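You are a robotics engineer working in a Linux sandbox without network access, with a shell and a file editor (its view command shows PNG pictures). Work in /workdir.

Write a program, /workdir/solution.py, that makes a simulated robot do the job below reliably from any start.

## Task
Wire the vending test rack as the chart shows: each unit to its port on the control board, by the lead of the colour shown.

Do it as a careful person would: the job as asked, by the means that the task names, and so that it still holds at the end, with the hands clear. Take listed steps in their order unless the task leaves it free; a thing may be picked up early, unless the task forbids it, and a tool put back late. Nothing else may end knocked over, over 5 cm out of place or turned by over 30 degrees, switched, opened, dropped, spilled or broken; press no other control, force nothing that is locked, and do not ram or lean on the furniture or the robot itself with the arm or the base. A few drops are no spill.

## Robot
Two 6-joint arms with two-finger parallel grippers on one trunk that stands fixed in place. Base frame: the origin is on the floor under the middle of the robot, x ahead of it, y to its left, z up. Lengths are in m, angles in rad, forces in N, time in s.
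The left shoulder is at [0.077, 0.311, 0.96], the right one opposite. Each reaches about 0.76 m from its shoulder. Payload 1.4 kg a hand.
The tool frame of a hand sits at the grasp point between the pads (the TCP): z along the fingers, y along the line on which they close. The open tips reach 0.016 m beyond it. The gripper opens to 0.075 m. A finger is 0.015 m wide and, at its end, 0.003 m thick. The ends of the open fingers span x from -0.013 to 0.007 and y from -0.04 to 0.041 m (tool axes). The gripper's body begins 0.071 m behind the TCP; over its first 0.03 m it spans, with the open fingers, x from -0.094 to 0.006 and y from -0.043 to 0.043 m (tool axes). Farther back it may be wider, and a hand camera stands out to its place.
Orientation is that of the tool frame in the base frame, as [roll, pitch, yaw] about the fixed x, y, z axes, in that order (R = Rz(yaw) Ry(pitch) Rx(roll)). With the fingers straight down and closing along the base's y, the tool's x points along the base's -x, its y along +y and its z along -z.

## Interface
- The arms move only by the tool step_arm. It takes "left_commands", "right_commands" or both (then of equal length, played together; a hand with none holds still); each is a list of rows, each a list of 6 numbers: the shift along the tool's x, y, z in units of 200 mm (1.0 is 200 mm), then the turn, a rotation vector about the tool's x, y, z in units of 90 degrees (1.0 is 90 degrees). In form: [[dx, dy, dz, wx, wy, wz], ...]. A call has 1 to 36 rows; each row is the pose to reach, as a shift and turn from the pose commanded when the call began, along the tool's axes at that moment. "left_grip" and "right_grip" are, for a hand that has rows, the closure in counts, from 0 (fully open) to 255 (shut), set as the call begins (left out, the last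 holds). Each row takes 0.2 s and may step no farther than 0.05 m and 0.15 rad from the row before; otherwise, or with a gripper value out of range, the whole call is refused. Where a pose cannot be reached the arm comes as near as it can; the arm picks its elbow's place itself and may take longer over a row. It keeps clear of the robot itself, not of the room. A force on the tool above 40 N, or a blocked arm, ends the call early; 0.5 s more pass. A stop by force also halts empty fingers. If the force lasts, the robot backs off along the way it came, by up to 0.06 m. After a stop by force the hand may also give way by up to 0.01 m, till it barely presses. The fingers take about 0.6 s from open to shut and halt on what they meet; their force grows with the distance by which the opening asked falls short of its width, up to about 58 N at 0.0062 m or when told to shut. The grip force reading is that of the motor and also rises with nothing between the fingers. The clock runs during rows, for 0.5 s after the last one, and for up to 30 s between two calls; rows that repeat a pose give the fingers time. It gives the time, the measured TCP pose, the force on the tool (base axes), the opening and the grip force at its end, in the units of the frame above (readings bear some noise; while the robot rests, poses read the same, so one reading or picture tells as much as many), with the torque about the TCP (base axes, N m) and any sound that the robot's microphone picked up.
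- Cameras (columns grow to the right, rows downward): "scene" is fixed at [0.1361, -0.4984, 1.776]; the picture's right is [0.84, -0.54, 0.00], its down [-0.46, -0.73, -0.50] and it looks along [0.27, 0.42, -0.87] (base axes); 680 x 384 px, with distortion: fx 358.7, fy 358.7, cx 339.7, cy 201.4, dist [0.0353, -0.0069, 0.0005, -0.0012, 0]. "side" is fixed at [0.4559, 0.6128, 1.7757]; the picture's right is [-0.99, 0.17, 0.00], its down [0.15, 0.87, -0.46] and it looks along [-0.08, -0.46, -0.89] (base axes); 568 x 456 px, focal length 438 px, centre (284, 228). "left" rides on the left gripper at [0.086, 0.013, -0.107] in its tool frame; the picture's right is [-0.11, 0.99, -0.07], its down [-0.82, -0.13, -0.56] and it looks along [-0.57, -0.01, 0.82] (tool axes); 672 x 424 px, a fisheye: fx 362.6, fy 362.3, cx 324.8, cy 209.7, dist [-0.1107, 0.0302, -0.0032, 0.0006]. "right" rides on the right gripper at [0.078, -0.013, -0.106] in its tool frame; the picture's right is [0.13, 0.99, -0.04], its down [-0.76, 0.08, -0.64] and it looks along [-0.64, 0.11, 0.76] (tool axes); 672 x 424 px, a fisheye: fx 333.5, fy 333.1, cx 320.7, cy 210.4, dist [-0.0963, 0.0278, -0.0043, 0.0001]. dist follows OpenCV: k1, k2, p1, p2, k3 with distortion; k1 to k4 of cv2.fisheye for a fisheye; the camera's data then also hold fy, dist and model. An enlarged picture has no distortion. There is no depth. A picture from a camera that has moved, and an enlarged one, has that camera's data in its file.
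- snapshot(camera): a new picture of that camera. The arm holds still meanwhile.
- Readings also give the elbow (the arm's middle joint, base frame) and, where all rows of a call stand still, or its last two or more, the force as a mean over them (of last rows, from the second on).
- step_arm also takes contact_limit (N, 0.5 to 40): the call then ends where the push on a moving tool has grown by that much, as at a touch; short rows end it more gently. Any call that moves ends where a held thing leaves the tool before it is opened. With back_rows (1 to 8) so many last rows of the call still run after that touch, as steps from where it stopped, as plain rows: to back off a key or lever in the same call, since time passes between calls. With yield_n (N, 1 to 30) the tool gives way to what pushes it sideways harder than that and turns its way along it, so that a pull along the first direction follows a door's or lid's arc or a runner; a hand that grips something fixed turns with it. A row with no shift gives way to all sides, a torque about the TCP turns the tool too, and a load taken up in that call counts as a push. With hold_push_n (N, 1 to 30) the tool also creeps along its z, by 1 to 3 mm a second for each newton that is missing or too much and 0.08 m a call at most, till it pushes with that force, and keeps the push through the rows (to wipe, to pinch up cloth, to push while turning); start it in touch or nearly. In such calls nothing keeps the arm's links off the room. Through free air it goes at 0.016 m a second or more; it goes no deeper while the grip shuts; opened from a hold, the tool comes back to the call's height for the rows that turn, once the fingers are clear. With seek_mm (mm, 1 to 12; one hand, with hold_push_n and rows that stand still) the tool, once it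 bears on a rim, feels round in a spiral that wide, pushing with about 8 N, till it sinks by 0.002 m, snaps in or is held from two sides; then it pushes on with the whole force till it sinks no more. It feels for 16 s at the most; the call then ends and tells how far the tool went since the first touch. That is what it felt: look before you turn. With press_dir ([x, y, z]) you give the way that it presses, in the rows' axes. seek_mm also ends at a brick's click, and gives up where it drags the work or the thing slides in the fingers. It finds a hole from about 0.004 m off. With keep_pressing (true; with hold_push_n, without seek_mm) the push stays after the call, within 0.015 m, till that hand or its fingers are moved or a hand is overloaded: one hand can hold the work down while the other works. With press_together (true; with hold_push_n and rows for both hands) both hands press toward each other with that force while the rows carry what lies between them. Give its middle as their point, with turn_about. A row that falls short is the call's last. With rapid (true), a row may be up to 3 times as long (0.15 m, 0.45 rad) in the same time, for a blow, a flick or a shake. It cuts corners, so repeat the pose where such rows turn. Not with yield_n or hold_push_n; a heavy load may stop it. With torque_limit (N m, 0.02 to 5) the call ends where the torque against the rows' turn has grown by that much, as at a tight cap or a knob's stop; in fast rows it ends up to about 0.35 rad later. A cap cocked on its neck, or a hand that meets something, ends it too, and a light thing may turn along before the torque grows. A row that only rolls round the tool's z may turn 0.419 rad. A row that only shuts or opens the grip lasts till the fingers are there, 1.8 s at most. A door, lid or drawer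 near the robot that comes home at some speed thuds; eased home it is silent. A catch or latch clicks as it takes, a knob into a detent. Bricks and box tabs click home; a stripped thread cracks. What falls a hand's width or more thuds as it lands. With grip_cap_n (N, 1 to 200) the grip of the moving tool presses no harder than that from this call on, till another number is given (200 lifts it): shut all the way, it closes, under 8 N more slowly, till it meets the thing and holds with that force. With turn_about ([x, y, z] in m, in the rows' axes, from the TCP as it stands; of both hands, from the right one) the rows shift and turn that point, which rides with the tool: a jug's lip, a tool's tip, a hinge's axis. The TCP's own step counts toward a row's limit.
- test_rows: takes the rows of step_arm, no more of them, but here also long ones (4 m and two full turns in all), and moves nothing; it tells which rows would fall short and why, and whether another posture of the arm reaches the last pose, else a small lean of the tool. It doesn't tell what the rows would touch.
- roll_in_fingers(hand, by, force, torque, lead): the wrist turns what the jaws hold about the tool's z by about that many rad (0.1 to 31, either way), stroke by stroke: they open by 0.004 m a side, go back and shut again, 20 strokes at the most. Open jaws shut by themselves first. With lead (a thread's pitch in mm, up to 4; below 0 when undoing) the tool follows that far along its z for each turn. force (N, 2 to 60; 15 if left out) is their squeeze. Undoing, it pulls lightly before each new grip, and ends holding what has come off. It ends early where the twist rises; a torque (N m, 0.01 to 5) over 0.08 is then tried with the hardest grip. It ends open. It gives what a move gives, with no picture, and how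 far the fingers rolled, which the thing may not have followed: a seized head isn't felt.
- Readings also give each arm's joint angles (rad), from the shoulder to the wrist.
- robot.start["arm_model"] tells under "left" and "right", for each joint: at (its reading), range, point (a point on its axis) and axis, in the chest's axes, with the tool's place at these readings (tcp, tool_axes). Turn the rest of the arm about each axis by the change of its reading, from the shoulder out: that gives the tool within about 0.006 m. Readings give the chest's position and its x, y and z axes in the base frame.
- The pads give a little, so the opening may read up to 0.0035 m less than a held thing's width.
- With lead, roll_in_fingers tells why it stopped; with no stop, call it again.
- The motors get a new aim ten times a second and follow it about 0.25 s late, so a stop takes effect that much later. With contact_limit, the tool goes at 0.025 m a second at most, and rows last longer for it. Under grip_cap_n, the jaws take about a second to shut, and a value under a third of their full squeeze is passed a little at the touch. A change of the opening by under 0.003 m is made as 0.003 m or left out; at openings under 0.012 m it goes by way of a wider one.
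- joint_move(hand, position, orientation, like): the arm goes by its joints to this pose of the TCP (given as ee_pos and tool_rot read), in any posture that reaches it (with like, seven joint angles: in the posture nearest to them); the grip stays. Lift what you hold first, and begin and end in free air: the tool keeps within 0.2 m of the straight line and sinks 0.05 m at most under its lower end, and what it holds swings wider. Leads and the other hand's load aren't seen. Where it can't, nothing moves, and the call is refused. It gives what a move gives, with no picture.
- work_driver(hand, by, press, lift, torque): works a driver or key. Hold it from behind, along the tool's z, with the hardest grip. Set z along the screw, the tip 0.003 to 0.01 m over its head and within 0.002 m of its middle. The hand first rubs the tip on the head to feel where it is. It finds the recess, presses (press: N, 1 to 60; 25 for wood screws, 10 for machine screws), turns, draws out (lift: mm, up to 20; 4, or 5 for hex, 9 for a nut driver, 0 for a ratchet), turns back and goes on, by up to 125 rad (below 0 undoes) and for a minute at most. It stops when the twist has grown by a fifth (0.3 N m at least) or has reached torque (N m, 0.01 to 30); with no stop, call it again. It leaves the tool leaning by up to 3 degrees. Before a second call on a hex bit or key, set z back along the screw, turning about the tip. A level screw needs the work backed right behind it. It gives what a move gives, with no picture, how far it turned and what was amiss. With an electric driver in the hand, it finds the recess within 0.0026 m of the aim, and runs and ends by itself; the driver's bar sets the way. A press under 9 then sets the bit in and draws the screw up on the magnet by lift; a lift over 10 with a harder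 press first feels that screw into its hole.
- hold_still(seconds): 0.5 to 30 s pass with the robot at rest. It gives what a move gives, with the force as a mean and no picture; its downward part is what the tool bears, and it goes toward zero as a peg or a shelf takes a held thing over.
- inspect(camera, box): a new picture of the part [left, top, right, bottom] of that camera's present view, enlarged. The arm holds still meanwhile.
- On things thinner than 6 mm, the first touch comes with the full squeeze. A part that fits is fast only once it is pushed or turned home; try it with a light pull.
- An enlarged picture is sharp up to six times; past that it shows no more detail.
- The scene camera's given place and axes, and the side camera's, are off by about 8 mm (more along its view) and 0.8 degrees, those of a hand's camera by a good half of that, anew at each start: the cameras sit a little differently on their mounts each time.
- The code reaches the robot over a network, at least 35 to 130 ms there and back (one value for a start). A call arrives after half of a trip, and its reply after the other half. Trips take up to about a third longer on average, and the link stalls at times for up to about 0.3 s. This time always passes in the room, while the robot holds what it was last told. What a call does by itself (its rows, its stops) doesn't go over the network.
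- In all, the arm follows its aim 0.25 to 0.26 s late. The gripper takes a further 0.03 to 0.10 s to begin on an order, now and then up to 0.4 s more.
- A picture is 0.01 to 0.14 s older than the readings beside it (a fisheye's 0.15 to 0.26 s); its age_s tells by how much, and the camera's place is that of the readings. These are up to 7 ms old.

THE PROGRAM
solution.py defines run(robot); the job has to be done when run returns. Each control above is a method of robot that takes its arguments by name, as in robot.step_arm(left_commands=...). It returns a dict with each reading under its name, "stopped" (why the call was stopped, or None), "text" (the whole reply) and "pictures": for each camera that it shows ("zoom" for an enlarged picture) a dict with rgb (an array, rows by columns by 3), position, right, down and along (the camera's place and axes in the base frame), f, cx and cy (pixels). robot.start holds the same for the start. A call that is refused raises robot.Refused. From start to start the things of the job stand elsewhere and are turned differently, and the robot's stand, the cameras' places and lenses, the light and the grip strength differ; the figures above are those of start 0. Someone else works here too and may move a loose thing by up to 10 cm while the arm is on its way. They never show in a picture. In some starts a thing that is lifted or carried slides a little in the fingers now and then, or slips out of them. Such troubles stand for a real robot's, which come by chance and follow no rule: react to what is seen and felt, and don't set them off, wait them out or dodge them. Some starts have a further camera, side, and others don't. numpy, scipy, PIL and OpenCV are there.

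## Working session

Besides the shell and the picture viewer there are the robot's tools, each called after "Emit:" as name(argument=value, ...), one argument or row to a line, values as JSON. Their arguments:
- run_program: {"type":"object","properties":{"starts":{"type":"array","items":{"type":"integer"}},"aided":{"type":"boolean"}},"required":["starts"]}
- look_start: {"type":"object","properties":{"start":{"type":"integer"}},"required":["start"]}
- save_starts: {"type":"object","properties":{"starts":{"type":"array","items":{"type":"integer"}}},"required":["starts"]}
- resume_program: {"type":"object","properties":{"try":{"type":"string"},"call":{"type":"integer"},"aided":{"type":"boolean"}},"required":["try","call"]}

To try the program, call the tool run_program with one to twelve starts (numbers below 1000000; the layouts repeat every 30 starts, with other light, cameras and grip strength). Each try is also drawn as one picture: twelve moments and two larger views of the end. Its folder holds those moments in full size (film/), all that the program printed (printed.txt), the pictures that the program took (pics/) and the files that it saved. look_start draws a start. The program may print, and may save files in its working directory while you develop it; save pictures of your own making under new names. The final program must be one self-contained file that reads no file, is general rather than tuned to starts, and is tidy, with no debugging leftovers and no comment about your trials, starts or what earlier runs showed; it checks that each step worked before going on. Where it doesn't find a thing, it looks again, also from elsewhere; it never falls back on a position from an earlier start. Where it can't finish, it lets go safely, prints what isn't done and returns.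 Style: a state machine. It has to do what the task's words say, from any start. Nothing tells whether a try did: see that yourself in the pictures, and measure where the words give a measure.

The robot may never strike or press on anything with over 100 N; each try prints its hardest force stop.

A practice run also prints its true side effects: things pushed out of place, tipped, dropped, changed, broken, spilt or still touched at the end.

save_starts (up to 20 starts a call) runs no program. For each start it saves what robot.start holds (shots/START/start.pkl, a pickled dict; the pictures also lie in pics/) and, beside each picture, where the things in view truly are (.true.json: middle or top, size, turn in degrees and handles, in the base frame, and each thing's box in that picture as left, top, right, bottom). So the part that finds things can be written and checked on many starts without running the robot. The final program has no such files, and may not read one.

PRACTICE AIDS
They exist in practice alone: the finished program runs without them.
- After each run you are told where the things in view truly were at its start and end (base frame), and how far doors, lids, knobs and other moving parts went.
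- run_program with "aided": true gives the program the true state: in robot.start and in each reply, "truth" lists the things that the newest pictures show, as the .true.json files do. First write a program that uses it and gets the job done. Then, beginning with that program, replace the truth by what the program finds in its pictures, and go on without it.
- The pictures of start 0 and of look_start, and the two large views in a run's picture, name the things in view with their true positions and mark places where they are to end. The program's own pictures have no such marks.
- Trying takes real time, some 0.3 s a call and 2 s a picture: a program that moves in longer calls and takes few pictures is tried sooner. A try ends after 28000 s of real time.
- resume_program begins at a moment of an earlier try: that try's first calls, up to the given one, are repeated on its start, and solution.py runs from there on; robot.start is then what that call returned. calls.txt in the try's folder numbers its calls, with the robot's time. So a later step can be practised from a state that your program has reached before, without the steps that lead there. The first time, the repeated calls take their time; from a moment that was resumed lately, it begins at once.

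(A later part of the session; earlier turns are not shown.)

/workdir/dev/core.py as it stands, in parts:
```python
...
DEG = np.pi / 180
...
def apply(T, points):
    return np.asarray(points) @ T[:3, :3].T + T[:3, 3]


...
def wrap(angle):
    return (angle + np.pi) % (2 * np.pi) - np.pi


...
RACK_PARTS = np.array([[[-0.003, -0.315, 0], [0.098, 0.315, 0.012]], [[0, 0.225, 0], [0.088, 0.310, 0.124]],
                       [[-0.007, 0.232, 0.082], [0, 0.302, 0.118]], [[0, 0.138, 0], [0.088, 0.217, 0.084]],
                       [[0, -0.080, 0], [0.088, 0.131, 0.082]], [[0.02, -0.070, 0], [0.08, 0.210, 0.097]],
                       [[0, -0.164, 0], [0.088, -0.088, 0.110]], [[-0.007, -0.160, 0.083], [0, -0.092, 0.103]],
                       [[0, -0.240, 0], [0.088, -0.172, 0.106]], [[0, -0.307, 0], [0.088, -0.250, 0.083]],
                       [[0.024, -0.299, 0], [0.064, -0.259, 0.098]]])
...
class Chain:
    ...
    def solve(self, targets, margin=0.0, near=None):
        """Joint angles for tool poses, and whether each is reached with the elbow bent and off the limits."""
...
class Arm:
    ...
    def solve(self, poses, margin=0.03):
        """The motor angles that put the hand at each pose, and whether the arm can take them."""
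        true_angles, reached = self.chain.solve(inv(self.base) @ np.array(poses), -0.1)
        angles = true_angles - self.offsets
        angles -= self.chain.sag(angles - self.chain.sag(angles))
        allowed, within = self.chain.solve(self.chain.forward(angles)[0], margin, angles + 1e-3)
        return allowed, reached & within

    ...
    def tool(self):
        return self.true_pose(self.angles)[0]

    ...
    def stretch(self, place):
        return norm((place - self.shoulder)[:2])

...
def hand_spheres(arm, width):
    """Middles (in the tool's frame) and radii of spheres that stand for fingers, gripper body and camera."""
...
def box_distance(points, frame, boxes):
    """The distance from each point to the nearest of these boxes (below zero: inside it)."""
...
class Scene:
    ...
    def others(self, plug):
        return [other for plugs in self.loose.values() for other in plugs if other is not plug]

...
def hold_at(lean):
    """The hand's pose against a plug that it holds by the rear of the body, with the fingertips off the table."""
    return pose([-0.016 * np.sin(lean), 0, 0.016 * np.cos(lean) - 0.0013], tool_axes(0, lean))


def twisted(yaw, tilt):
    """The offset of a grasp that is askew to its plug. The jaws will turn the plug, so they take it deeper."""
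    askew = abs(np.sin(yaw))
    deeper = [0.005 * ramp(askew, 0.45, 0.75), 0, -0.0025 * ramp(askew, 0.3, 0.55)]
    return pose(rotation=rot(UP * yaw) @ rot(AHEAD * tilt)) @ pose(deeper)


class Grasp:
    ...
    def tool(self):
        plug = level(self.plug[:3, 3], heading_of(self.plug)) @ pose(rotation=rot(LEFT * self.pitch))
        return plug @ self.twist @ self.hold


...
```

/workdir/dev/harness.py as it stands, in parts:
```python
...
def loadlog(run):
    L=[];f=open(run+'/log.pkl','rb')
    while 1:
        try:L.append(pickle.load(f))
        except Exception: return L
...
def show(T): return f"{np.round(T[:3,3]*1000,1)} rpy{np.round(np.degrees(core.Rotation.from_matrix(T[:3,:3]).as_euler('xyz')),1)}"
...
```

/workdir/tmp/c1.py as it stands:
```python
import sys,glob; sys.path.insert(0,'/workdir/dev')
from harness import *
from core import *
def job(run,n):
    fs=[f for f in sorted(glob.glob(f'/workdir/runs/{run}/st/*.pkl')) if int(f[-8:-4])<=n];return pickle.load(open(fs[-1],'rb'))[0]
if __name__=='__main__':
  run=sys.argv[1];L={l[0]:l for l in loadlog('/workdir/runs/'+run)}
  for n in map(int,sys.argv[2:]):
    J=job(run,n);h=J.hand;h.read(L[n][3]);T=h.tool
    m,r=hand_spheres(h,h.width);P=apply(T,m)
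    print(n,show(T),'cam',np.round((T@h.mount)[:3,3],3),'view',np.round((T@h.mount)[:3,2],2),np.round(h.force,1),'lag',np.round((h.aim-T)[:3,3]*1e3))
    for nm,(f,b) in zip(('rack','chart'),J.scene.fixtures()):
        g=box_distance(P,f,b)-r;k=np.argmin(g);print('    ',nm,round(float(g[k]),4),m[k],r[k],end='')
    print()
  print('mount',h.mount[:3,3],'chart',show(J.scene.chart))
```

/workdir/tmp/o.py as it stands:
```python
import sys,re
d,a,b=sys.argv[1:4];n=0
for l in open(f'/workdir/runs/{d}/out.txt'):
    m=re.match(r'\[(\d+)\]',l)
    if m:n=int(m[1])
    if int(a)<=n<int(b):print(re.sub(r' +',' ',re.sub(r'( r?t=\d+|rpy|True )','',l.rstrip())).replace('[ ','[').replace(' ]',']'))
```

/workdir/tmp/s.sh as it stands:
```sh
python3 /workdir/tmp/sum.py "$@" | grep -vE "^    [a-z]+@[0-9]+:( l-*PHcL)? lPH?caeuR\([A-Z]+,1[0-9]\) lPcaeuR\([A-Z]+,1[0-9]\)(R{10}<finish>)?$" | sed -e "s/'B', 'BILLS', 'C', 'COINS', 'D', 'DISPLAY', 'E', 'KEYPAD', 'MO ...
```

```bash
cd /workdir && sh tmp/s.sh 059; grep -n "yellow" runs/059_start359/out.txt | cut -c1-220 | head -30
```

```text
059_start349 [572] t=667 rt=1123 
    yellow@194: l--------Ds lPHcaeuR(B,14) lPcaeuR(CO,14)
    red@424: l-----Ds lPHcaeuR(D,12) lPcaeuR(MO,12)RRRRRRRRRR<finish>
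    OK 10
059_start350 [636] t=732 rt=1240 
    yellow@193: l--PW l--PHcL lPW lPcaeuR(B,-)GuR(B,10) lPcaeuR(CO,14)
    OK 10
059_start351 [564] t=642 rt=1148 
    yellow@202: lPHFcaeuR(B,14) lPcaeuR(CO,14)
    OK 10
059_start352 [574] t=655 rt=1153 
    blue@45: lPcaeuR(KE,-)GuR(KE,16) lPcaeuR(A,12)
    OK 10
059_start353 [572] t=680 rt=1153 
    yellow@191: l-PHc?L lPcaeuR(B,14) lPcaeuR(CO,14)
    white@299: l-----Ds lPHcaeuR(C,18) lPcaeuR(DI,12)
    red@422: l---------Ds lPHcaeuR(D,14) lPcaeuR(MO,16)RRRRRRRRRR<finish>
    OK 10
059_start354 [572] t=648 rt=1180 
    yellow@191: lPHFcaebaeuR(B,14) lPcaeuR(CO,12)
    OK 10
059_start355 [513] t=562 rt=995 
    OK 10
059_start356 [621] t=681 rt=1225 
    green@125: lPcaebaebaebabaeuR(E,14) lPcaeuR(BI,14)
    yellow@254: l--PHFcL lPcaeuR(B,14) lPcaeuR(CO,14)
    OK 10
059_start357 [513] t=565 rt=1018 
    OK 10
059_start358 [567] t=615 rt=1159 
    blue@45: lPcaeuR(KE,14) lPcabaeuR(A,14)
    yellow@210: l--PHFcL lPcaeuR(B,14) lPcaeuR(CO,16)
    OK 10
059_start359 [535] t=612 rt=1006 FINISH red KEYPAD 
    yellow@191: l-----------------<plan_askew>-- l---------------<plan_askew>-- l---------------<plan_askew>-- l-------------<plan_askew>-- l-----------------<plan_askew>-- l-----------------<plan_askew>
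    red@386: l---------Ds lPHcaeuR(D,14) lPcaeuR(MO,16)RRRRRRRR<finish>
    END ['A', 'BILLS', 'C', 'D', 'DISPLAY', 'E', 'KEYPAD', 'MOTOR'] 8
059_start360 [635] t=670 rt=1232 
    green@119: lPcaeuR(E,14) lPcaebaeuR(BI,14)
    white@311: l--PW l--PHFcL lPcabaeuR(C,16) lPcabaeuR(DI,16)
    red@498: lPHcaeuR(D,14) lPcabaeuR(MO,12)RRRRRRRRRR<finish>
    OK 10
142:[191] t=210 rt=353 LOCATE yellow BILLS 
144:[195] t=217 rt=360 PLAN yellow BILLS ([184. 313.   7.] rpy[ 0.  0. 35.], [223. 255.   7.] rpy[ 0.  0. 35.])
150:[195] t=217 rt=361 PLAN_DRAG yellow None 
163:[205] t=228 rt=375 PLAN_ASKEW yellow None 
166:[205] t=228 rt=376 CHOOSE_LEAD yellow None ([184. 313.   7.] rpy[ 0.  0. 35.], [223. 255.   7.] rpy[ 0.  0. 35.])
167:[205] t=228 rt=376 LOCATE yellow None 
169:[209] t=235 rt=384 PLAN yellow None ([184. 313.   7.] rpy[ 0.  0. 35.], [223. 255.   7.] rpy[ 0.  0. 35.])
175:[209] t=235 rt=385 PLAN_DRAG yellow None 
186:[219] t=247 rt=399 PLAN_ASKEW yellow None 
189:[219] t=247 rt=400 CHOOSE_LEAD yellow None ([184. 313.   7.] rpy[ 0.  0. 35.], [223. 255.   7.] rpy[ 0.  0. 35.])
190:[219] t=247 rt=400 LOCATE yellow None 
192:[223] t=253 rt=407 PLAN yellow None ([184. 313.   7.] rpy[ 0.  0. 35.], [223. 255.   7.] rpy[ 0.  0. 35.])
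198:[223] t=253 rt=408 PLAN_DRAG yellow None 
209:[233] t=265 rt=422 PLAN_ASKEW yellow None 
212:[233] t=265 rt=422 CHOOSE_LEAD yellow None ([184. 313.   7.] rpy[ 0.  0. 35.], [223. 255.   7.] rpy[ 0.  0. 35.])
213:[233] t=265 rt=422 LOCATE yellow None 
215:[237] t=272 rt=428 PLAN yellow None ([184. 313.   7.] rpy[ 0.  0. 35.], [223. 255.   7.] rpy[ 0.  0. 35.])
221:[237] t=272 rt=429 PLAN_DRAG yellow None 
230:[247] t=283 rt=442 PLAN_ASKEW yellow None 
233:[247] t=283 rt=443 CHOOSE_LEAD yellow None ([184. 313.   7.] rpy[ 0.  0. 35.], [223. 255.   7.] rpy[ 0.  0. 35.])
234:[247] t=283 rt=443 LOCATE yellow None 
236:[251] t=290 rt=450 PLAN yellow None ([184. 313.   7.] rpy[ 0.  0. 35.], [223. 255.   7.] rpy[ 0.  0. 35.])
242:[251] t=290 rt=450 PLAN_DRAG yellow None 
255:[261] t=301 rt=464 PLAN_ASKEW yellow None 
258:[261] t=301 rt=465 CHOOSE_LEAD yellow None ([184. 313.   7.] rpy[ 0.  0. 35.], [223. 255.   7.] rpy[ 0.  0. 35.])
259:[261] t=301 rt=465 LOCATE yellow None 
261:[265] t=308 rt=472 PLAN yellow None ([184. 313.   7.] rpy[ 0.  0. 35.], [223. 255.   7.] rpy[ 0.  0. 35.])
267:[265] t=308 rt=473 PLAN_DRAG yellow None 
280:[275] t=320 rt=486 PLAN_ASKEW yellow None 
281:[275] t=320 rt=486 CHOOSE_LEAD yellow None ([184. 313.   7.] rpy[ 0.  0. 35.], [223. 255.   7.] rpy[ 0.  0. 35.])
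```

```bash
cd /workdir && cat tmp/mv.py; cat tmp/hp.py; cat dev/harness.py | head -60; cat tmp/dist.py; ls shots | wc -l
```

```text
import sys,glob;sys.path.insert(0,'/workdir/dev')
from harness import *
d=sys.argv[1];fs=[]
for a in sys.argv[2:]:
    lo,hi=(map(int,a.split('-')) if '-' in a else (int(a),int(a)))
    fs+=[f for f in sorted(glob.glob(f'/workdir/runs/{d}/v/*.pkl')) if lo<=int(f.split('/')[-1][:4])<=hi]
vs=[loadview(f) for f in fs]
ims=[cv2.resize(v.rgb[::-1,::-1],(420,int(420*v.rgb.shape[0]/v.rgb.shape[1])),interpolation=cv2.INTER_AREA) for v in vs]
montage(ims,4 if len(ims)>6 else 3,'/workdir/tmp/m.png',labels=[f.split('/')[-1][:-4] for f in fs]);print(len(fs))
import sys; sys.path.insert(0,'/workdir/tmp')
from c1 import *
run,a,b,hi=sys.argv[1],int(sys.argv[2]),int(sys.argv[3]),int(sys.argv[4])
J=job(run,a);h=J.hands[hi];o2=J.hands[1-hi]
for n,name,k,o,dt in loadlog('/workdir/runs/'+run):
    if a<n<=b and name=='step_arm':
        h.read(o);o2.read(o)
        print(n,'LR'['right_commands' in k],'t%.1f'%o['clock'],np.round(h.tool[:3,3]*1e3,1),'lean %.0f'%np.degrees(np.arcsin(h.tool[0,2])),np.round(h.force),'| other',np.round(o2.tool[:3,3]*1e3),o2.width,o.get('heard') or '')
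import sys,pickle,time,os,json,numpy as np,cv2
sys.path.insert(0,'/workdir/dev')
import core
np.set_printoptions(precision=4,suppress=True,linewidth=170)
class Proxy:
    def __init__(s,robot,n=0):
        s.r=robot;s.clock=0;s.start=robot.start;s.Refused=robot.Refused;s.n=n;s.truth=robot.start.get('truth');s.log=open('log.pkl','wb');s.last=None;s.rack=([t for t in s.truth or [] if 'rack' in t['name']]+[None])[0]
    def __getattr__(s,name):
        def f(**k):
            t=time.time();o=getattr(s.r,name)(**k);s.n+=1;s.last=o;s.clock=o.get('clock',s.clock)
            if o.get('truth'):
                s.truth=o['truth']
                for u in s.truth:
                    if 'rack' in u['name']: s.rack=u
            pickle.dump((s.n,name,k,{a:b for a,b in o.items() if a!='pictures'},time.time()-t),s.log);s.log.flush()
            return o
        return f
_look=core.Arm.picture
def look(self,*a,**k):
    v=_look(self,*a,**k);os.makedirs('v',exist_ok=True)
    fr=sys._getframe(1)
    while fr.f_code.co_name in('look','close_up'):fr=fr.f_back
    tag=fr.f_code.co_name
    v.tag=f'{self.robot.n:04d}_{self.name[0]}_{tag}'
    pickle.dump(dict(png=cv2.imencode('.png',v.rgb.astype(np.uint8))[1],f=v.f,c=v.centre,camera=v.camera,tool=self.tool,reading=self.reading,mount=self.mount,width=self.width,base=self.base,angles=self.angles,truth=self.robot.last.get('truth')),open(f'v/{v.tag}.pkl','wb'))
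    return v
core.Arm.picture=look
def loadview(f):
    d=pickle.load(open(f,'rb'));v=core.View(dict(rgb=cv2.imdecode(d['png'],1),f=d['f'],cx=d['c'][0],cy=d['c'][1]),d['camera']);v.d=d;v.tag=f;return v
def loadlog(run):
    L=[];f=open(run+'/log.pkl','rb')
    while 1:
        try:L.append(pickle.load(f))
        except Exception: return L
def montage(ims,cols,out,sc=1,labels=None):
    ims=[cv2.resize(np.clip(i,0,255).astype(np.uint8),None,fx=sc,fy=sc,interpolation=cv2.INTER_AREA if sc<1 else cv2.INTER_CUBIC) for i in ims]
    H=max(i.shape[0] for i in ims);W=max(i.shape[1] for i in ims);M=np.zeros((H*((len(ims)+cols-1)//cols),W*cols,3),np.uint8)
    for k,i in enumerate(ims):
        if i.ndim==2:i=np.dstack([i]*3)
        if labels:
            cv2.putText(i,str(labels[k]),(3,14),0,.5,(0,0,0),3);cv2.putText(i,str(labels[k]),(3,14),0,.5,(0,255,255),1)
        M[k//cols*H:k//cols*H+i.shape[0],k%cols*W:k%cols*W+i.shape[1]]=i
    cv2.imwrite(out,M[:,:,::-1])
def show(T): return f"{np.round(T[:3,3]*1000,1)} rpy{np.round(np.degrees(core.Rotation.from_matrix(T[:3,:3]).as_euler('xyz')),1)}"
def crop(v,P,shape,size=330,half=.03,col=(0,255,0),others=()):
    c=v.project(P[:3,3]);k=size/(2*half*v.scale(P[:3,3]))
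    M=np.array([[-k,0,size/2+k*c[0]],[0,-k,size/2+k*c[1]]])
    im=np.clip(cv2.warpAffine(v.rgb,M,(size,size),flags=cv2.INTER_CUBIC),0,255).astype(np.uint8)
    for T,cl in [(P,col)]+list(others):
        for p in core.plug_outline(v,shape,T)[1]:
            q=M@np.r_[p,1];cv2.circle(im,(int(q[0]*16),int(q[1]*16)),12,cl,-1,cv2.LINE_AA,4)
    return im

def save_arms(arms,*extra,name='arms.pkl'):
    robot=arms[0].robot
    for a in arms: a.robot=None
    pickle.dump((arms,robot.n,extra),open(name,'wb'));print('saved at call',robot.n)
    for a in arms: a.robot=robot
def load_arms(robot,run,name='arms.pkl'):
    arms,n,extra=pickle.load(open(f'/workdir/runs/{run}/{name}','rb'));robot=Proxy(robot,n)
import json,glob,numpy as np,collections
D=collections.defaultdict(list)
for d in glob.glob('shots/*'):
    s=int(d.split('/')[1]);T=[]
    for f in glob.glob(d+'/pics/*.true.json'):
        j=json.load(open(f));T+=j if isinstance(j,list) else j.get('things',j)
    c=lambda t:np.array(t.get('centre') or t.get('middle'))
    R=[t for t in T if 'rack' in t['name']];w=[c(t) for t in T if t['name']=='white lead'][0]
    ds=[]
    for col,sy in(('yellow',.311),('white',-.311),('red',-.311)):
        v=[np.hypot(c(t)[0]-.077,c(t)[1]-sy) for t in T if t['name']==col+' plug'];ds.append('%d-%d'%(min(v)*100,max(v)*100) if v else '?')
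    D[s%30].append((s,w,(('%.2f %.2f %d'%(c(R[0])[0]-.05,c(R[0])[1],R[0].get('yaw',0)+90)) if R else '-')+' '+' '.join(ds)))
for k in sorted(D):
    G=[]
    for s,w,t in sorted(D[k],key=lambda a:a[0]):
        for g in G:
            if np.hypot(*(g[0]-w)[:2])<.005:g[1].append(s);g[2]=t if g[2][0]=='-' else g[2];break
        else:G.append([w,[s],t])
    print(' | '.join(f"{','.join(map(str,g[1]))}: {g[2]}" for g in G))
100
```

```bash
cd /workdir && python3 tmp/mv.py 059_start359 192-205; cat tmp/c1.py; python3 tmp/dist.py
```

```text
7
import sys,glob; sys.path.insert(0,'/workdir/dev')
from harness import *
from core import *
def job(run,n):
    fs=[f for f in sorted(glob.glob(f'/workdir/runs/{run}/st/*.pkl')) if int(f[-8:-4])<=n];return pickle.load(open(fs[-1],'rb'))[0]
if __name__=='__main__':
  run=sys.argv[1];L={l[0]:l for l in loadlog('/workdir/runs/'+run)}
  for n in map(int,sys.argv[2:]):
    J=job(run,n);h=J.hand;h.read(L[n][3]);T=h.tool
    m,r=hand_spheres(h,h.width);P=apply(T,m)
    print(n,show(T),'cam',np.round((T@h.mount)[:3,3],3),'view',np.round((T@h.mount)[:3,2],2),np.round(h.force,1),'lag',np.round((h.aim-T)[:3,3]*1e3))
    for nm,(f,b) in zip(('rack','chart'),J.scene.fixtures()):
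        g=box_distance(P,f,b)-r;k=np.argmin(g);print('    ',nm,round(float(g[k]),4),m[k],r[k],end='')
    print()
  print('mount',h.mount[:3,3],'chart',show(J.scene.chart))
0,30,60,90: 0.45 0.08 3 42-43 62-62 61-64
1: - 61-63 71-71 76-81 | 31,61: - 51-53 61-61 66-72 | 91: 0.46 0.14 2 53-54 61-63 65-69
2,32,92: - 67-70 48-49 55-55 | 62: - 71-72 55-55 63-64
3,33,63,93: 0.48 0.07 -1 68-70 53-54 62-63
4,34,64,94: - 63-65 60-61 63-65
5,35,65,95: 0.46 -0.01 -6 58-59 42-43 52-56
6,36,66: - 67-70 57-60 59-62 | 96: - 63-66 52-56 53-56
7,37,67: 0.49 -0.05 -6 58-63 43-45 66-68 | 97: - 58-64 42-44 64-66
8: 0.45 0.02 -1 60-62 61-61 58-62 | 38,68,98: 0.55 0.02 -1 70-72 71-71 68-72
9,39,99: - 58-61 55-56 60-61 | 69: - 63-66 60-61 64-64
10: - 53-56 66-66 66-70 | 70,100: - 59-63 71-72 70-73
11,71,101: 0.51 0.01 -5 60-60 64-66 63-68
12,72,102: 0.44 0.08 4 50-52 56-58 62-64
13,73,103: - 65-66 57-58 64-69
14,74,104: 0.47 0.02 -2 51-53 63-65 58-63
15,75,105: 0.47 0.06 7 56-59 65-66 61-63
16,76,106: 0.47 -0.02 -6 53-53 59-60 63-66
17: 0.52 -0.05 -2 51-51 61-65 60-61 | 77,107: 0.52 0.00 -2 52-53 61-65 59-60
18,78,108: - 63-63 52-53 60-63
19,79: - 69-73 50-53 69-69 | 109: - 63-67 45-49 65-66
20,80,110: 0.51 0.15 3 65-68 66-68 66-66
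21,81,111: 0.52 0.05 6 60-61 64-66 63-69
22,82,112: - 61-64 54-55 66-66
23,113: 0.46 0.03 1 50-54 61-63 66-68 | 83: 0.52 -0.02 1 55-59 67-68 72-75
24,84,114: - 54-57 62-64 68-68
25,85,115: 0.48 0.01 1 46-48 56-59 62-62
26,86,116: - 63-66 58-60 65-65
27,87: 0.51 -0.11 -1 63-63 45-45 58-61 | 117: 0.47 0.05 -1 59-60 35-38 49-51
28,88,118: 0.47 0.10 -2 65-66 56-58 63-63
29: 0.48 0.02 1 59-63 60-61 62-67 | 89,119: 0.53 -0.08 1 64-69 66-66 70-75
```

View /workdir/tmp/m.png

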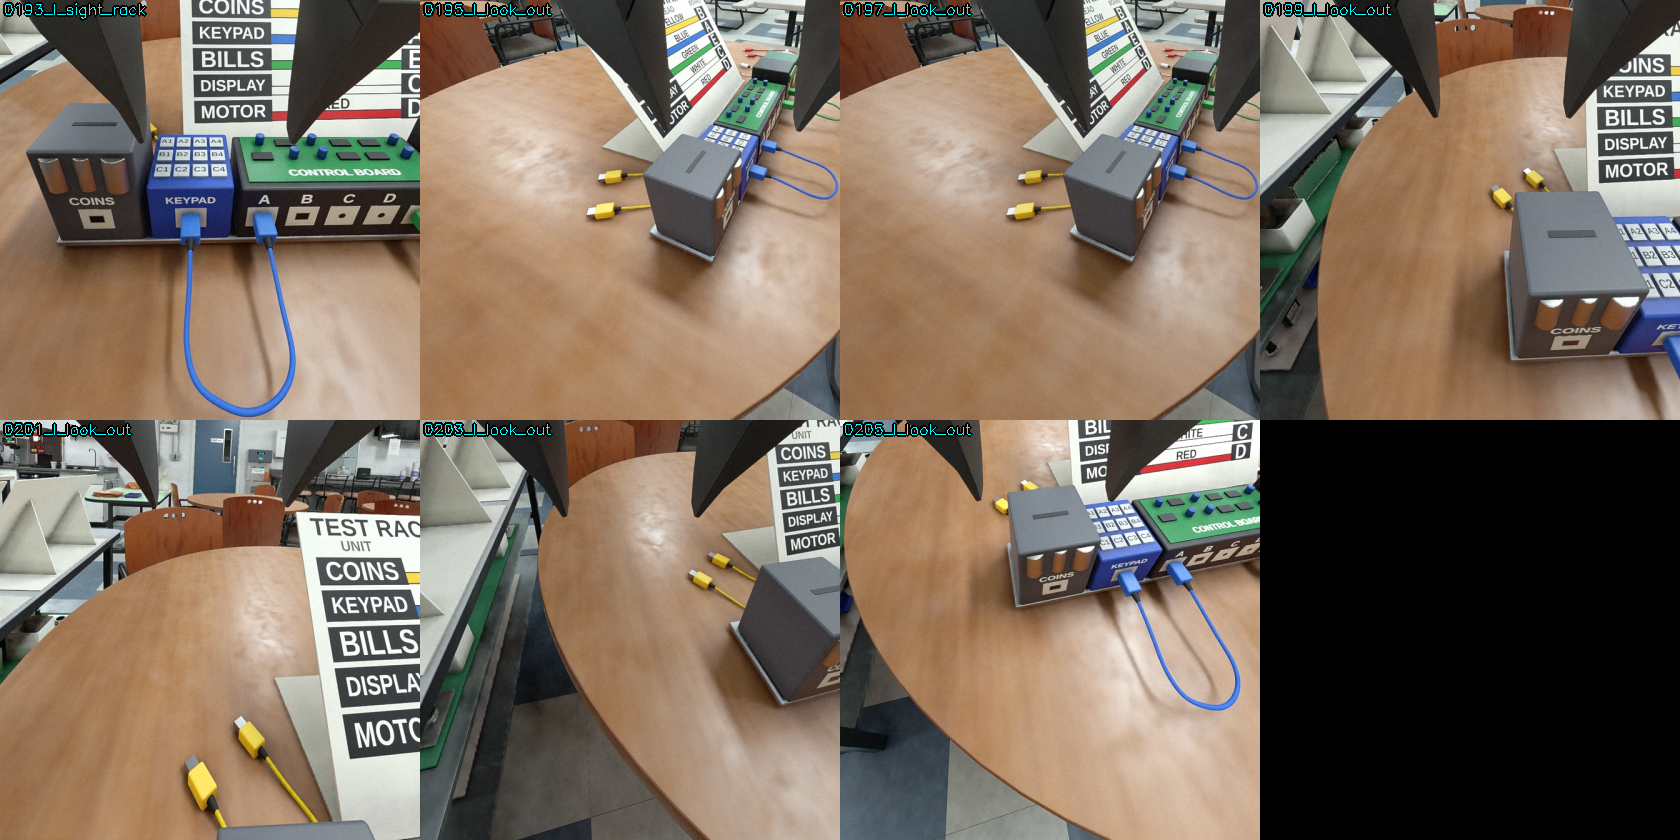

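```bash
cd /workdir && grep -n "def tool_axes" -A8 dev/core.py; grep -n "RACK_PARTS\b" -A4 dev/p2_rack.py | head -24; cat > tmp/g1.py <<'E'
from c1 import *
run,n,hi,col=sys.argv[1],int(sys.argv[2]),int(sys.argv[3]),sys.argv[4]
J=job(run,n);h=J.hands[hi];S=J.scene
print('shoulder',h.shoulder,'chart',show(S.chart))
for plug in S.loose[col]:
    print(show(plug),h.stretch(plug[:3,3]))
    C=np.array(list(itertools.product(range(-30,61,5),range(-180,180,10),range(-45,46,5))))
    C=C[np.abs(np.sin(C[:,1]*DEG))<.9]
    tools=np.array([Grasp(plug,twisted(y*DEG,t*DEG),hold_at(l*DEG),.03).tool() for l,y,t in C])
    room=S.room(h,tools,.031,S.others(plug));k=room>-.002;C,tools,room=C[k],tools[k],room[k]
    for m in(.045,0.0,-.04):
        ok=h.solve(tools,m)[1];print('margin',m,ok.sum())
        o=np.argsort(np.abs(wrap(2*C[:,1]*DEG))/2+np.abs(C[:,2])*DEG)
        print('  ',[(*map(int,C[i]),round(float(room[i]*1e3))) for i in o if ok[i]][:14])
E
cd tmp && python3 g1.py 059_start359 205 0 yellow
```

```text
96:def tool_axes(heading, lean, side=0.0):
97-    """Fingers down with the camera behind them, leant forward, tipped sideways and turned to a heading."""
98-    return rot(UP * heading) @ rot([side, 0, 0]) @ rot([0, -lean, 0]) @ np.diag([-1.0, 1.0, -1.0])
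99-
100-
101-class View:
102-    """An undistorted picture and the pose of its camera (x right, y down, z along the view)."""
103-
104-    def __init__(self, picture, camera):
11:RACK_PARTS = np.array([[[-0.003, -0.315, 0], [0.098, 0.315, 0.012]], [[0, 0.225, 0], [0.088, 0.310, 0.124]],
12-                       [[-0.007, 0.232, 0.082], [0, 0.302, 0.118]], [[0, 0.138, 0], [0.088, 0.217, 0.084]],
13-                       [[0, -0.080, 0], [0.088, 0.131, 0.082]], [[0.02, -0.070, 0], [0.08, 0.210, 0.097]],
14-                       [[0, -0.164, 0], [0.088, -0.088, 0.110]], [[-0.007, -0.160, 0.083], [0, -0.092, 0.103]],
15-                       [[0, -0.240, 0], [0.088, -0.172, 0.106]], [[0, -0.307, 0], [0.088, -0.250, 0.083]],
shoulder [-0.4597  0.3951  0.2268] chart [144.9 -18.5   0.9] rpy[ 0.  30.3  3. ]
[221.3 255.1   4.6] rpy[ 1.7  1.5 33.1] 0.6952049223835648
margin 0.045 0
   []
margin 0.0 0
   []
margin -0.04 0
   []
[182.1 313.    4.6] rpy[ 1.3  0.9 33.8] 0.6469958685293168
margin 0.045 11
   [(40, -30, -30, -2), (45, -60, 0, -2), (45, -40, -20, 1), (45, -50, -10, 3), (40, -30, -35, 1), (45, -40, -25, -1), (30, -20, -45, -2), (40, -30, -40, 3), (40, -30, -45, 1), (35, -140, 45, -1), (45, -130, 45, -2)]
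margin 0.0 12
   [(40, -30, -30, -2), (45, -60, 0, -2), (45, -40, -20, 1), (45, -50, -10, 3), (40, -30, -35, 1), (45, -50, -15, 2), (45, -40, -25, -1), (30, -20, -45, -2), (40, -30, -40, 3), (40, -30, -45, 1), (35, -140, 45, -1), (45, -130, 45, -2)]
margin -0.04 15
   [(40, -30, -30, -2), (45, -60, 0, -2), (45, -40, -20, 1), (45, -50, -10, 3), (45, -60, -5, 5), (40, -30, -35, 1), (45, -50, -15, 2), (45, -40, -25, -1), (30, -20, -45, -2), (40, -30, -40, 3), (45, -50, -20, 1), (40, -30, -45, 1), (35, -30, -45, 7), (35, -140, 45, -1)]
```

```bash
cd /workdir && ls -d runs/*_start{89,119,329,29,59,1,68,38,98,62,70,100,83} 2>/dev/null | tr '\n' ' '; for r in 041_start89 056_start329; do python3 tmp/sum.py $r 2>/dev/null| grep -E "start|yellow|END" | cut -c1-250; done; cat > tmp/g2.py <<'E'
from c1 import *
run,n,hi,col=sys.argv[1],int(sys.argv[2]),int(sys.argv[3]),sys.argv[4]
J=job(run,n);h=J.hands[hi];S=J.scene
plug=S.loose[col][int(sys.argv[5])]
C=np.array(list(itertools.product(range(30,57,2),range(-70,1,5),range(-35,16,5))))
tools=np.array([Grasp(plug,twisted(y*DEG,t*DEG),hold_at(l*DEG),.03).tool() for l,y,t in C])
room=S.room(h,tools,.031,S.others(plug));k=room>0;C,tools,room=C[k],tools[k],room[k]
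ok=h.solve(tools,.045)[1];m,r=hand_spheres(h,.031)
for i in [i for i in np.argsort(-room) if ok[i]][:24]:
    P=apply(tools[i],m);g=box_distance(P,np.eye(4),RACK_PARTS)-r;t=P[:,2]+.02*(r==0)-r
    print(C[i],'room %.1f'%(room[i]*1e3),'rack %.1f'%(g.min()*1e3),m[g.argmin()],'table %.1f'%(t.min()*1e3),m[t.argmin()],'tip z %.1f'%(P[r==0,2].min()*1e3))
E
cd tmp && python3 g2.py 059_start359 205 0 yellow 1
```

```text
runs/007_start1 runs/009_start1 runs/023_start1 runs/023_start29 runs/025_start29 runs/026_start1 runs/026_start29 runs/027_start1 runs/027_start29 runs/035_start38 runs/035_start70 runs/036_start38 runs/036_start70 runs/040_start62 runs/040_start68 runs/040_start89 runs/041_start1 runs/041_start38 runs/041_start59 runs/041_start68 runs/041_start83 runs/041_start89 runs/042_start1 runs/042_start38 runs/042_start70 runs/042_start89 runs/043_start1 runs/043_start89 runs/044_start89 runs/045_start89 runs/046_start89 runs/056_start329 041_start89 [504] t=590 rt=861 FINISH red KEYPAD 
    yellow@178: l--------------------Ds l--------------------- l--------------------- l---------------------
    END ['A', 'BILLS', 'C', 'D', 'DISPLAY', 'E', 'KEYPAD', 'MOTOR'] 8
056_start329 [623] t=756 rt=1235 FINISH red COINS 
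    yellow@190: l--PW l--PW l--PHFc?L l------Ds lPcaeuR(B,14) lPcaeuR(CO,16)
[ 42 -35 -25] room 6.5 rack 7.3 [ 0.0952  0.0116 -0.1205] table 6.5 [ 0.0952  0.0116 -0.1205] tip z -10.3
[ 44 -45 -15] room 5.0 rack 5.7 [-0.016 -0.022 -0.125] table 5.0 [ 0.0952  0.0116 -0.1205] tip z -7.8
[ 42 -35 -30] room 4.2 rack 8.7 [ 0.0952  0.0116 -0.1205] table 4.2 [ 0.0952  0.0116 -0.1205] tip z -11.4
[ 38 -30 -35] room 4.2 rack 4.2 [ 0.0952  0.0116 -0.1205] table 8.3 [0.006  0.0185 0.016 ] tip z -11.7
[ 44 -40 -20] room 3.3 rack 7.3 [-0.016 -0.022 -0.125] table 3.3 [ 0.0952  0.0116 -0.1205] tip z -9.2
[ 46 -65   0] room 3.2 rack 6.0 [-0.016 -0.022 -0.125] table 3.2 [ 0.0952  0.0116 -0.1205] tip z -3.5
[ 46 -70   5] room 2.8 rack 2.8 [-0.044 -0.022 -0.125] table 4.1 [ 0.0952  0.0116 -0.1205] tip z -5.1
[ 42 -35 -20] room 2.3 rack 2.3 [-0.016 -0.022 -0.125] table 8.6 [ 0.0952  0.0116 -0.1205] tip z -9.0
[ 42 -35 -35] room 1.8 rack 9.4 [ 0.0952  0.0116 -0.1205] table 1.8 [ 0.0952  0.0116 -0.1205] tip z -12.4
[ 38 -30 -30] room 1.4 rack 1.4 [ 0.0952  0.0116 -0.1205] table 9.3 [0.006  0.0185 0.016 ] tip z -10.7
[ 44 -35 -25] room 1.4 rack 3.4 [ 0.0952  0.0116 -0.1205] table 1.4 [ 0.0952  0.0116 -0.1205] tip z -10.4
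[ 44 -40 -25] room 1.4 rack 16.0 [ 0.0952  0.0116 -0.1205] table 1.4 [ 0.0952  0.0116 -0.1205] tip z -10.4
[ 40 -30 -35] room 0.9 rack 0.9 [ 0.0952  0.0116 -0.1205] table 6.8 [ 0.0952  0.0116 -0.1205] tip z -11.8
[ 46 -50 -10] room 0.9 rack 2.2 [-0.016 -0.022 -0.125] table 0.9 [ 0.0952  0.0116 -0.1205] tip z -6.6
[ 46 -55  -5] room 0.2 rack 0.2 [-0.016 -0.022 -0.125] table 2.1 [ 0.0952  0.0116 -0.1205] tip z -5.1
```

```bash
cd /workdir && for r in 042 043 044 045 046; do python3 tmp/sum.py ${r}_start89 2>/dev/null| grep -E "start|yellow|END" | cut -c1-200; done; grep -E "plan_grasp \(|PLAN " runs/046_start89/out.txt | cut -c1-260 | head -8; echo; grep -E "plan_grasp \(|PLAN yellow" runs/056_start329/out.txt | cut -c1-200 | sed -n 5,14p
```

```text
042_start89 [188] t=244 rt=60 HOIST red D 
    END [] 0
    yellow@45: l-------------------<plan_askew>-- l-------------------<plan_askew>-- l-------------------<plan_askew>
    END [] 0
    END [] 0
    END [] 0
043_start89 [30] t=37 rt=42 STUDY_CHART None None 
    END [] 0
044_start89 [30] t=37 rt=36 STUDY_CHART None None 
    END [] 0
045_start89 [30] t=37 rt=37 STUDY_CHART None None 
    END [] 0
046_start89 [30] t=37 rt=36 STUDY_CHART None None 
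    END [] 0

[194] t=228 rt=345 PLAN yellow BILLS ([190.4 310.6   7. ] rpy[ 0.  0. 34.], [229.4 252.9   7. ] rpy[ 0.  0. 34.])
      plan_grasp (twist  -2.5] rpy[  0.   0. -45.] hold [-8.   0.  12.6] rpy[180.  30. 180.] open 0.040 plug [184.2 311.9   4.1] rpy[ 0.9  2.1 32.8], [-70. 315.   7.] rpy[ 0.   0.  14.3]) 
[206] t=247 rt=366 PLAN yellow None ([192.4 307.6   7. ] rpy[ 0.  0. 30.], [229.4 252.9   7. ] rpy[ 0.  0. 34.])
      plan_grasp (twist  -2.4] rpy[-13.   0. -45.] hold [-10.3   0.   11. ] rpy[180.  40. 180.] open 0.040 plug [187.5 308.9   5.8] rpy[ 1.   2.3 28.9], [-70. 315.   7.] rpy[ 0.   0.  14.3]) 
[218] t=265 rt=384 PLAN yellow None ([192.4 307.6   7. ] rpy[ 0.  0. 30.], [229.4 252.9   7. ] rpy[ 0.  0. 34.])
      plan_grasp (twist  -2.4] rpy[-13.   0.  45.] hold [-10.3   0.   11. ] rpy[180.  40. 180.] open 0.040 plug [187.5 309.3   5.2] rpy[ 0.5  2.4 29. ], [-70. 315.   7.] rpy[ 0.   0.  14.3]) 
[293] t=366 rt=559 PLAN yellow None ([-67.4 320.1   9. ] rpy[ 0. -8. 13.], [-72.8 298.2   7. ] rpy[ 0.  0. 14.])
      plan_grasp (twist  rpy[0. 0. 0.] hold [-5.5  0.  13.7] rpy[180.  20. 180.] open 0.034 plug [-122.3  287.7    3.5] rpy[ 0.   0.  13.1], [-145.5  267.7   12. ] rpy[0.  0.  5.8]) 
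[317] t=398 rt=597 PLAN yellow None ([-67.4 320.1   9. ] rpy[-0. -8. 12.], [-91.3 272.5   7. ] rpy[0. 0. 5.])
      plan_grasp (twist  rpy[0. 0. 0.] hold [-10.3   0.   11. ] rpy[180.  40. 180.] open 0.040 plug [-96.4 271.7   3.1] rpy[2.  2.9 5.3], [-13.  67.  45.] rpy[0. 0. 0.]) 
```

```bash
cd /workdir && python3 tmp/o.py 056_start329 194 232 | grep -v "plan_grasp" | cut -c1-170 | head -40; python3 - <<'E'
import sys; sys.path.insert(0,'/workdir/tmp')
from c1 import *
print([(n,o['left_width']) for n,name,k,o,dt in loadlog('/workdir/runs/056_start329') if 194<n<232 and k.get('left_grip')==255])
E
python3 tmp/mv.py 056_start329 196-226
```

```text
[194] PLAN yellow BILLS ([190.4 310.6 7.] [0. 0. 34.], [229.4 252.9 7.] [0. 0. 34.])
[194] PICK yellow None
 confirm ([185.9 310.2 2.1] [0.2 -0.1 34.], 0.93)
 settle [1.3 0. 1.9]
 confirm ([183.2 309.8 0.5] [0. 0.9 33.2], 0.95)
 settle [0.4 -1.5 0.6]
[200] WITHDRAW yellow None
[202] CHOOSE_LEAD yellow None ([192.4 307.6 7.] [0. 0. 30.], [229.4 252.9 7.] [0. 0. 34.])
[202] LOCATE yellow None
 sight_rack W [484. 8.2 740.6] [-0.1 0.1 0.1]
[206] PLAN yellow None ([192.4 307.6 7.] [0. 0. 30.], [229.4 252.9 7.] [0. 0. 34.])
[206] PICK yellow None
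 confirm ([186.6 308.7 0.5] [0.2 0.6 30.1], 0.94)
 settle [-0.3 1. 1.5]
 confirm ([186.7 307.5 1.8] [0.2 1.1 29.1], 0.85)
 settle False [3.9 0.7 6.7]
[212] WITHDRAW yellow None
[214] CHOOSE_LEAD yellow None ([192.4 307.6 7.] [0. 0. 30.], [229.4 252.9 7.] [0. 0. 34.])
[214] LOCATE yellow None
 sight_rack W [483.9 7.8 740.8] [-0.1 0.1 0.1]
[218] PLAN yellow None ([192.4 307.6 7.] [0. 0. 30.], [229.4 252.9 7.] [0. 0. 34.])
[218] PICK yellow None
 confirm ([187.7 309. 2.5] [1.1 0.6 30.5], 0.90)
 settle [2.1 0.7 1.2]
 confirm ([187.1 308.9 2.6] [1. 0.8 30.9], 0.90)
 settle [-0.3 0.5 4.9]
[227] HOIST yellow None
 pull False [158. 295. 91.]
[(200, 0.0289), (226, 0.0177)]
10
```

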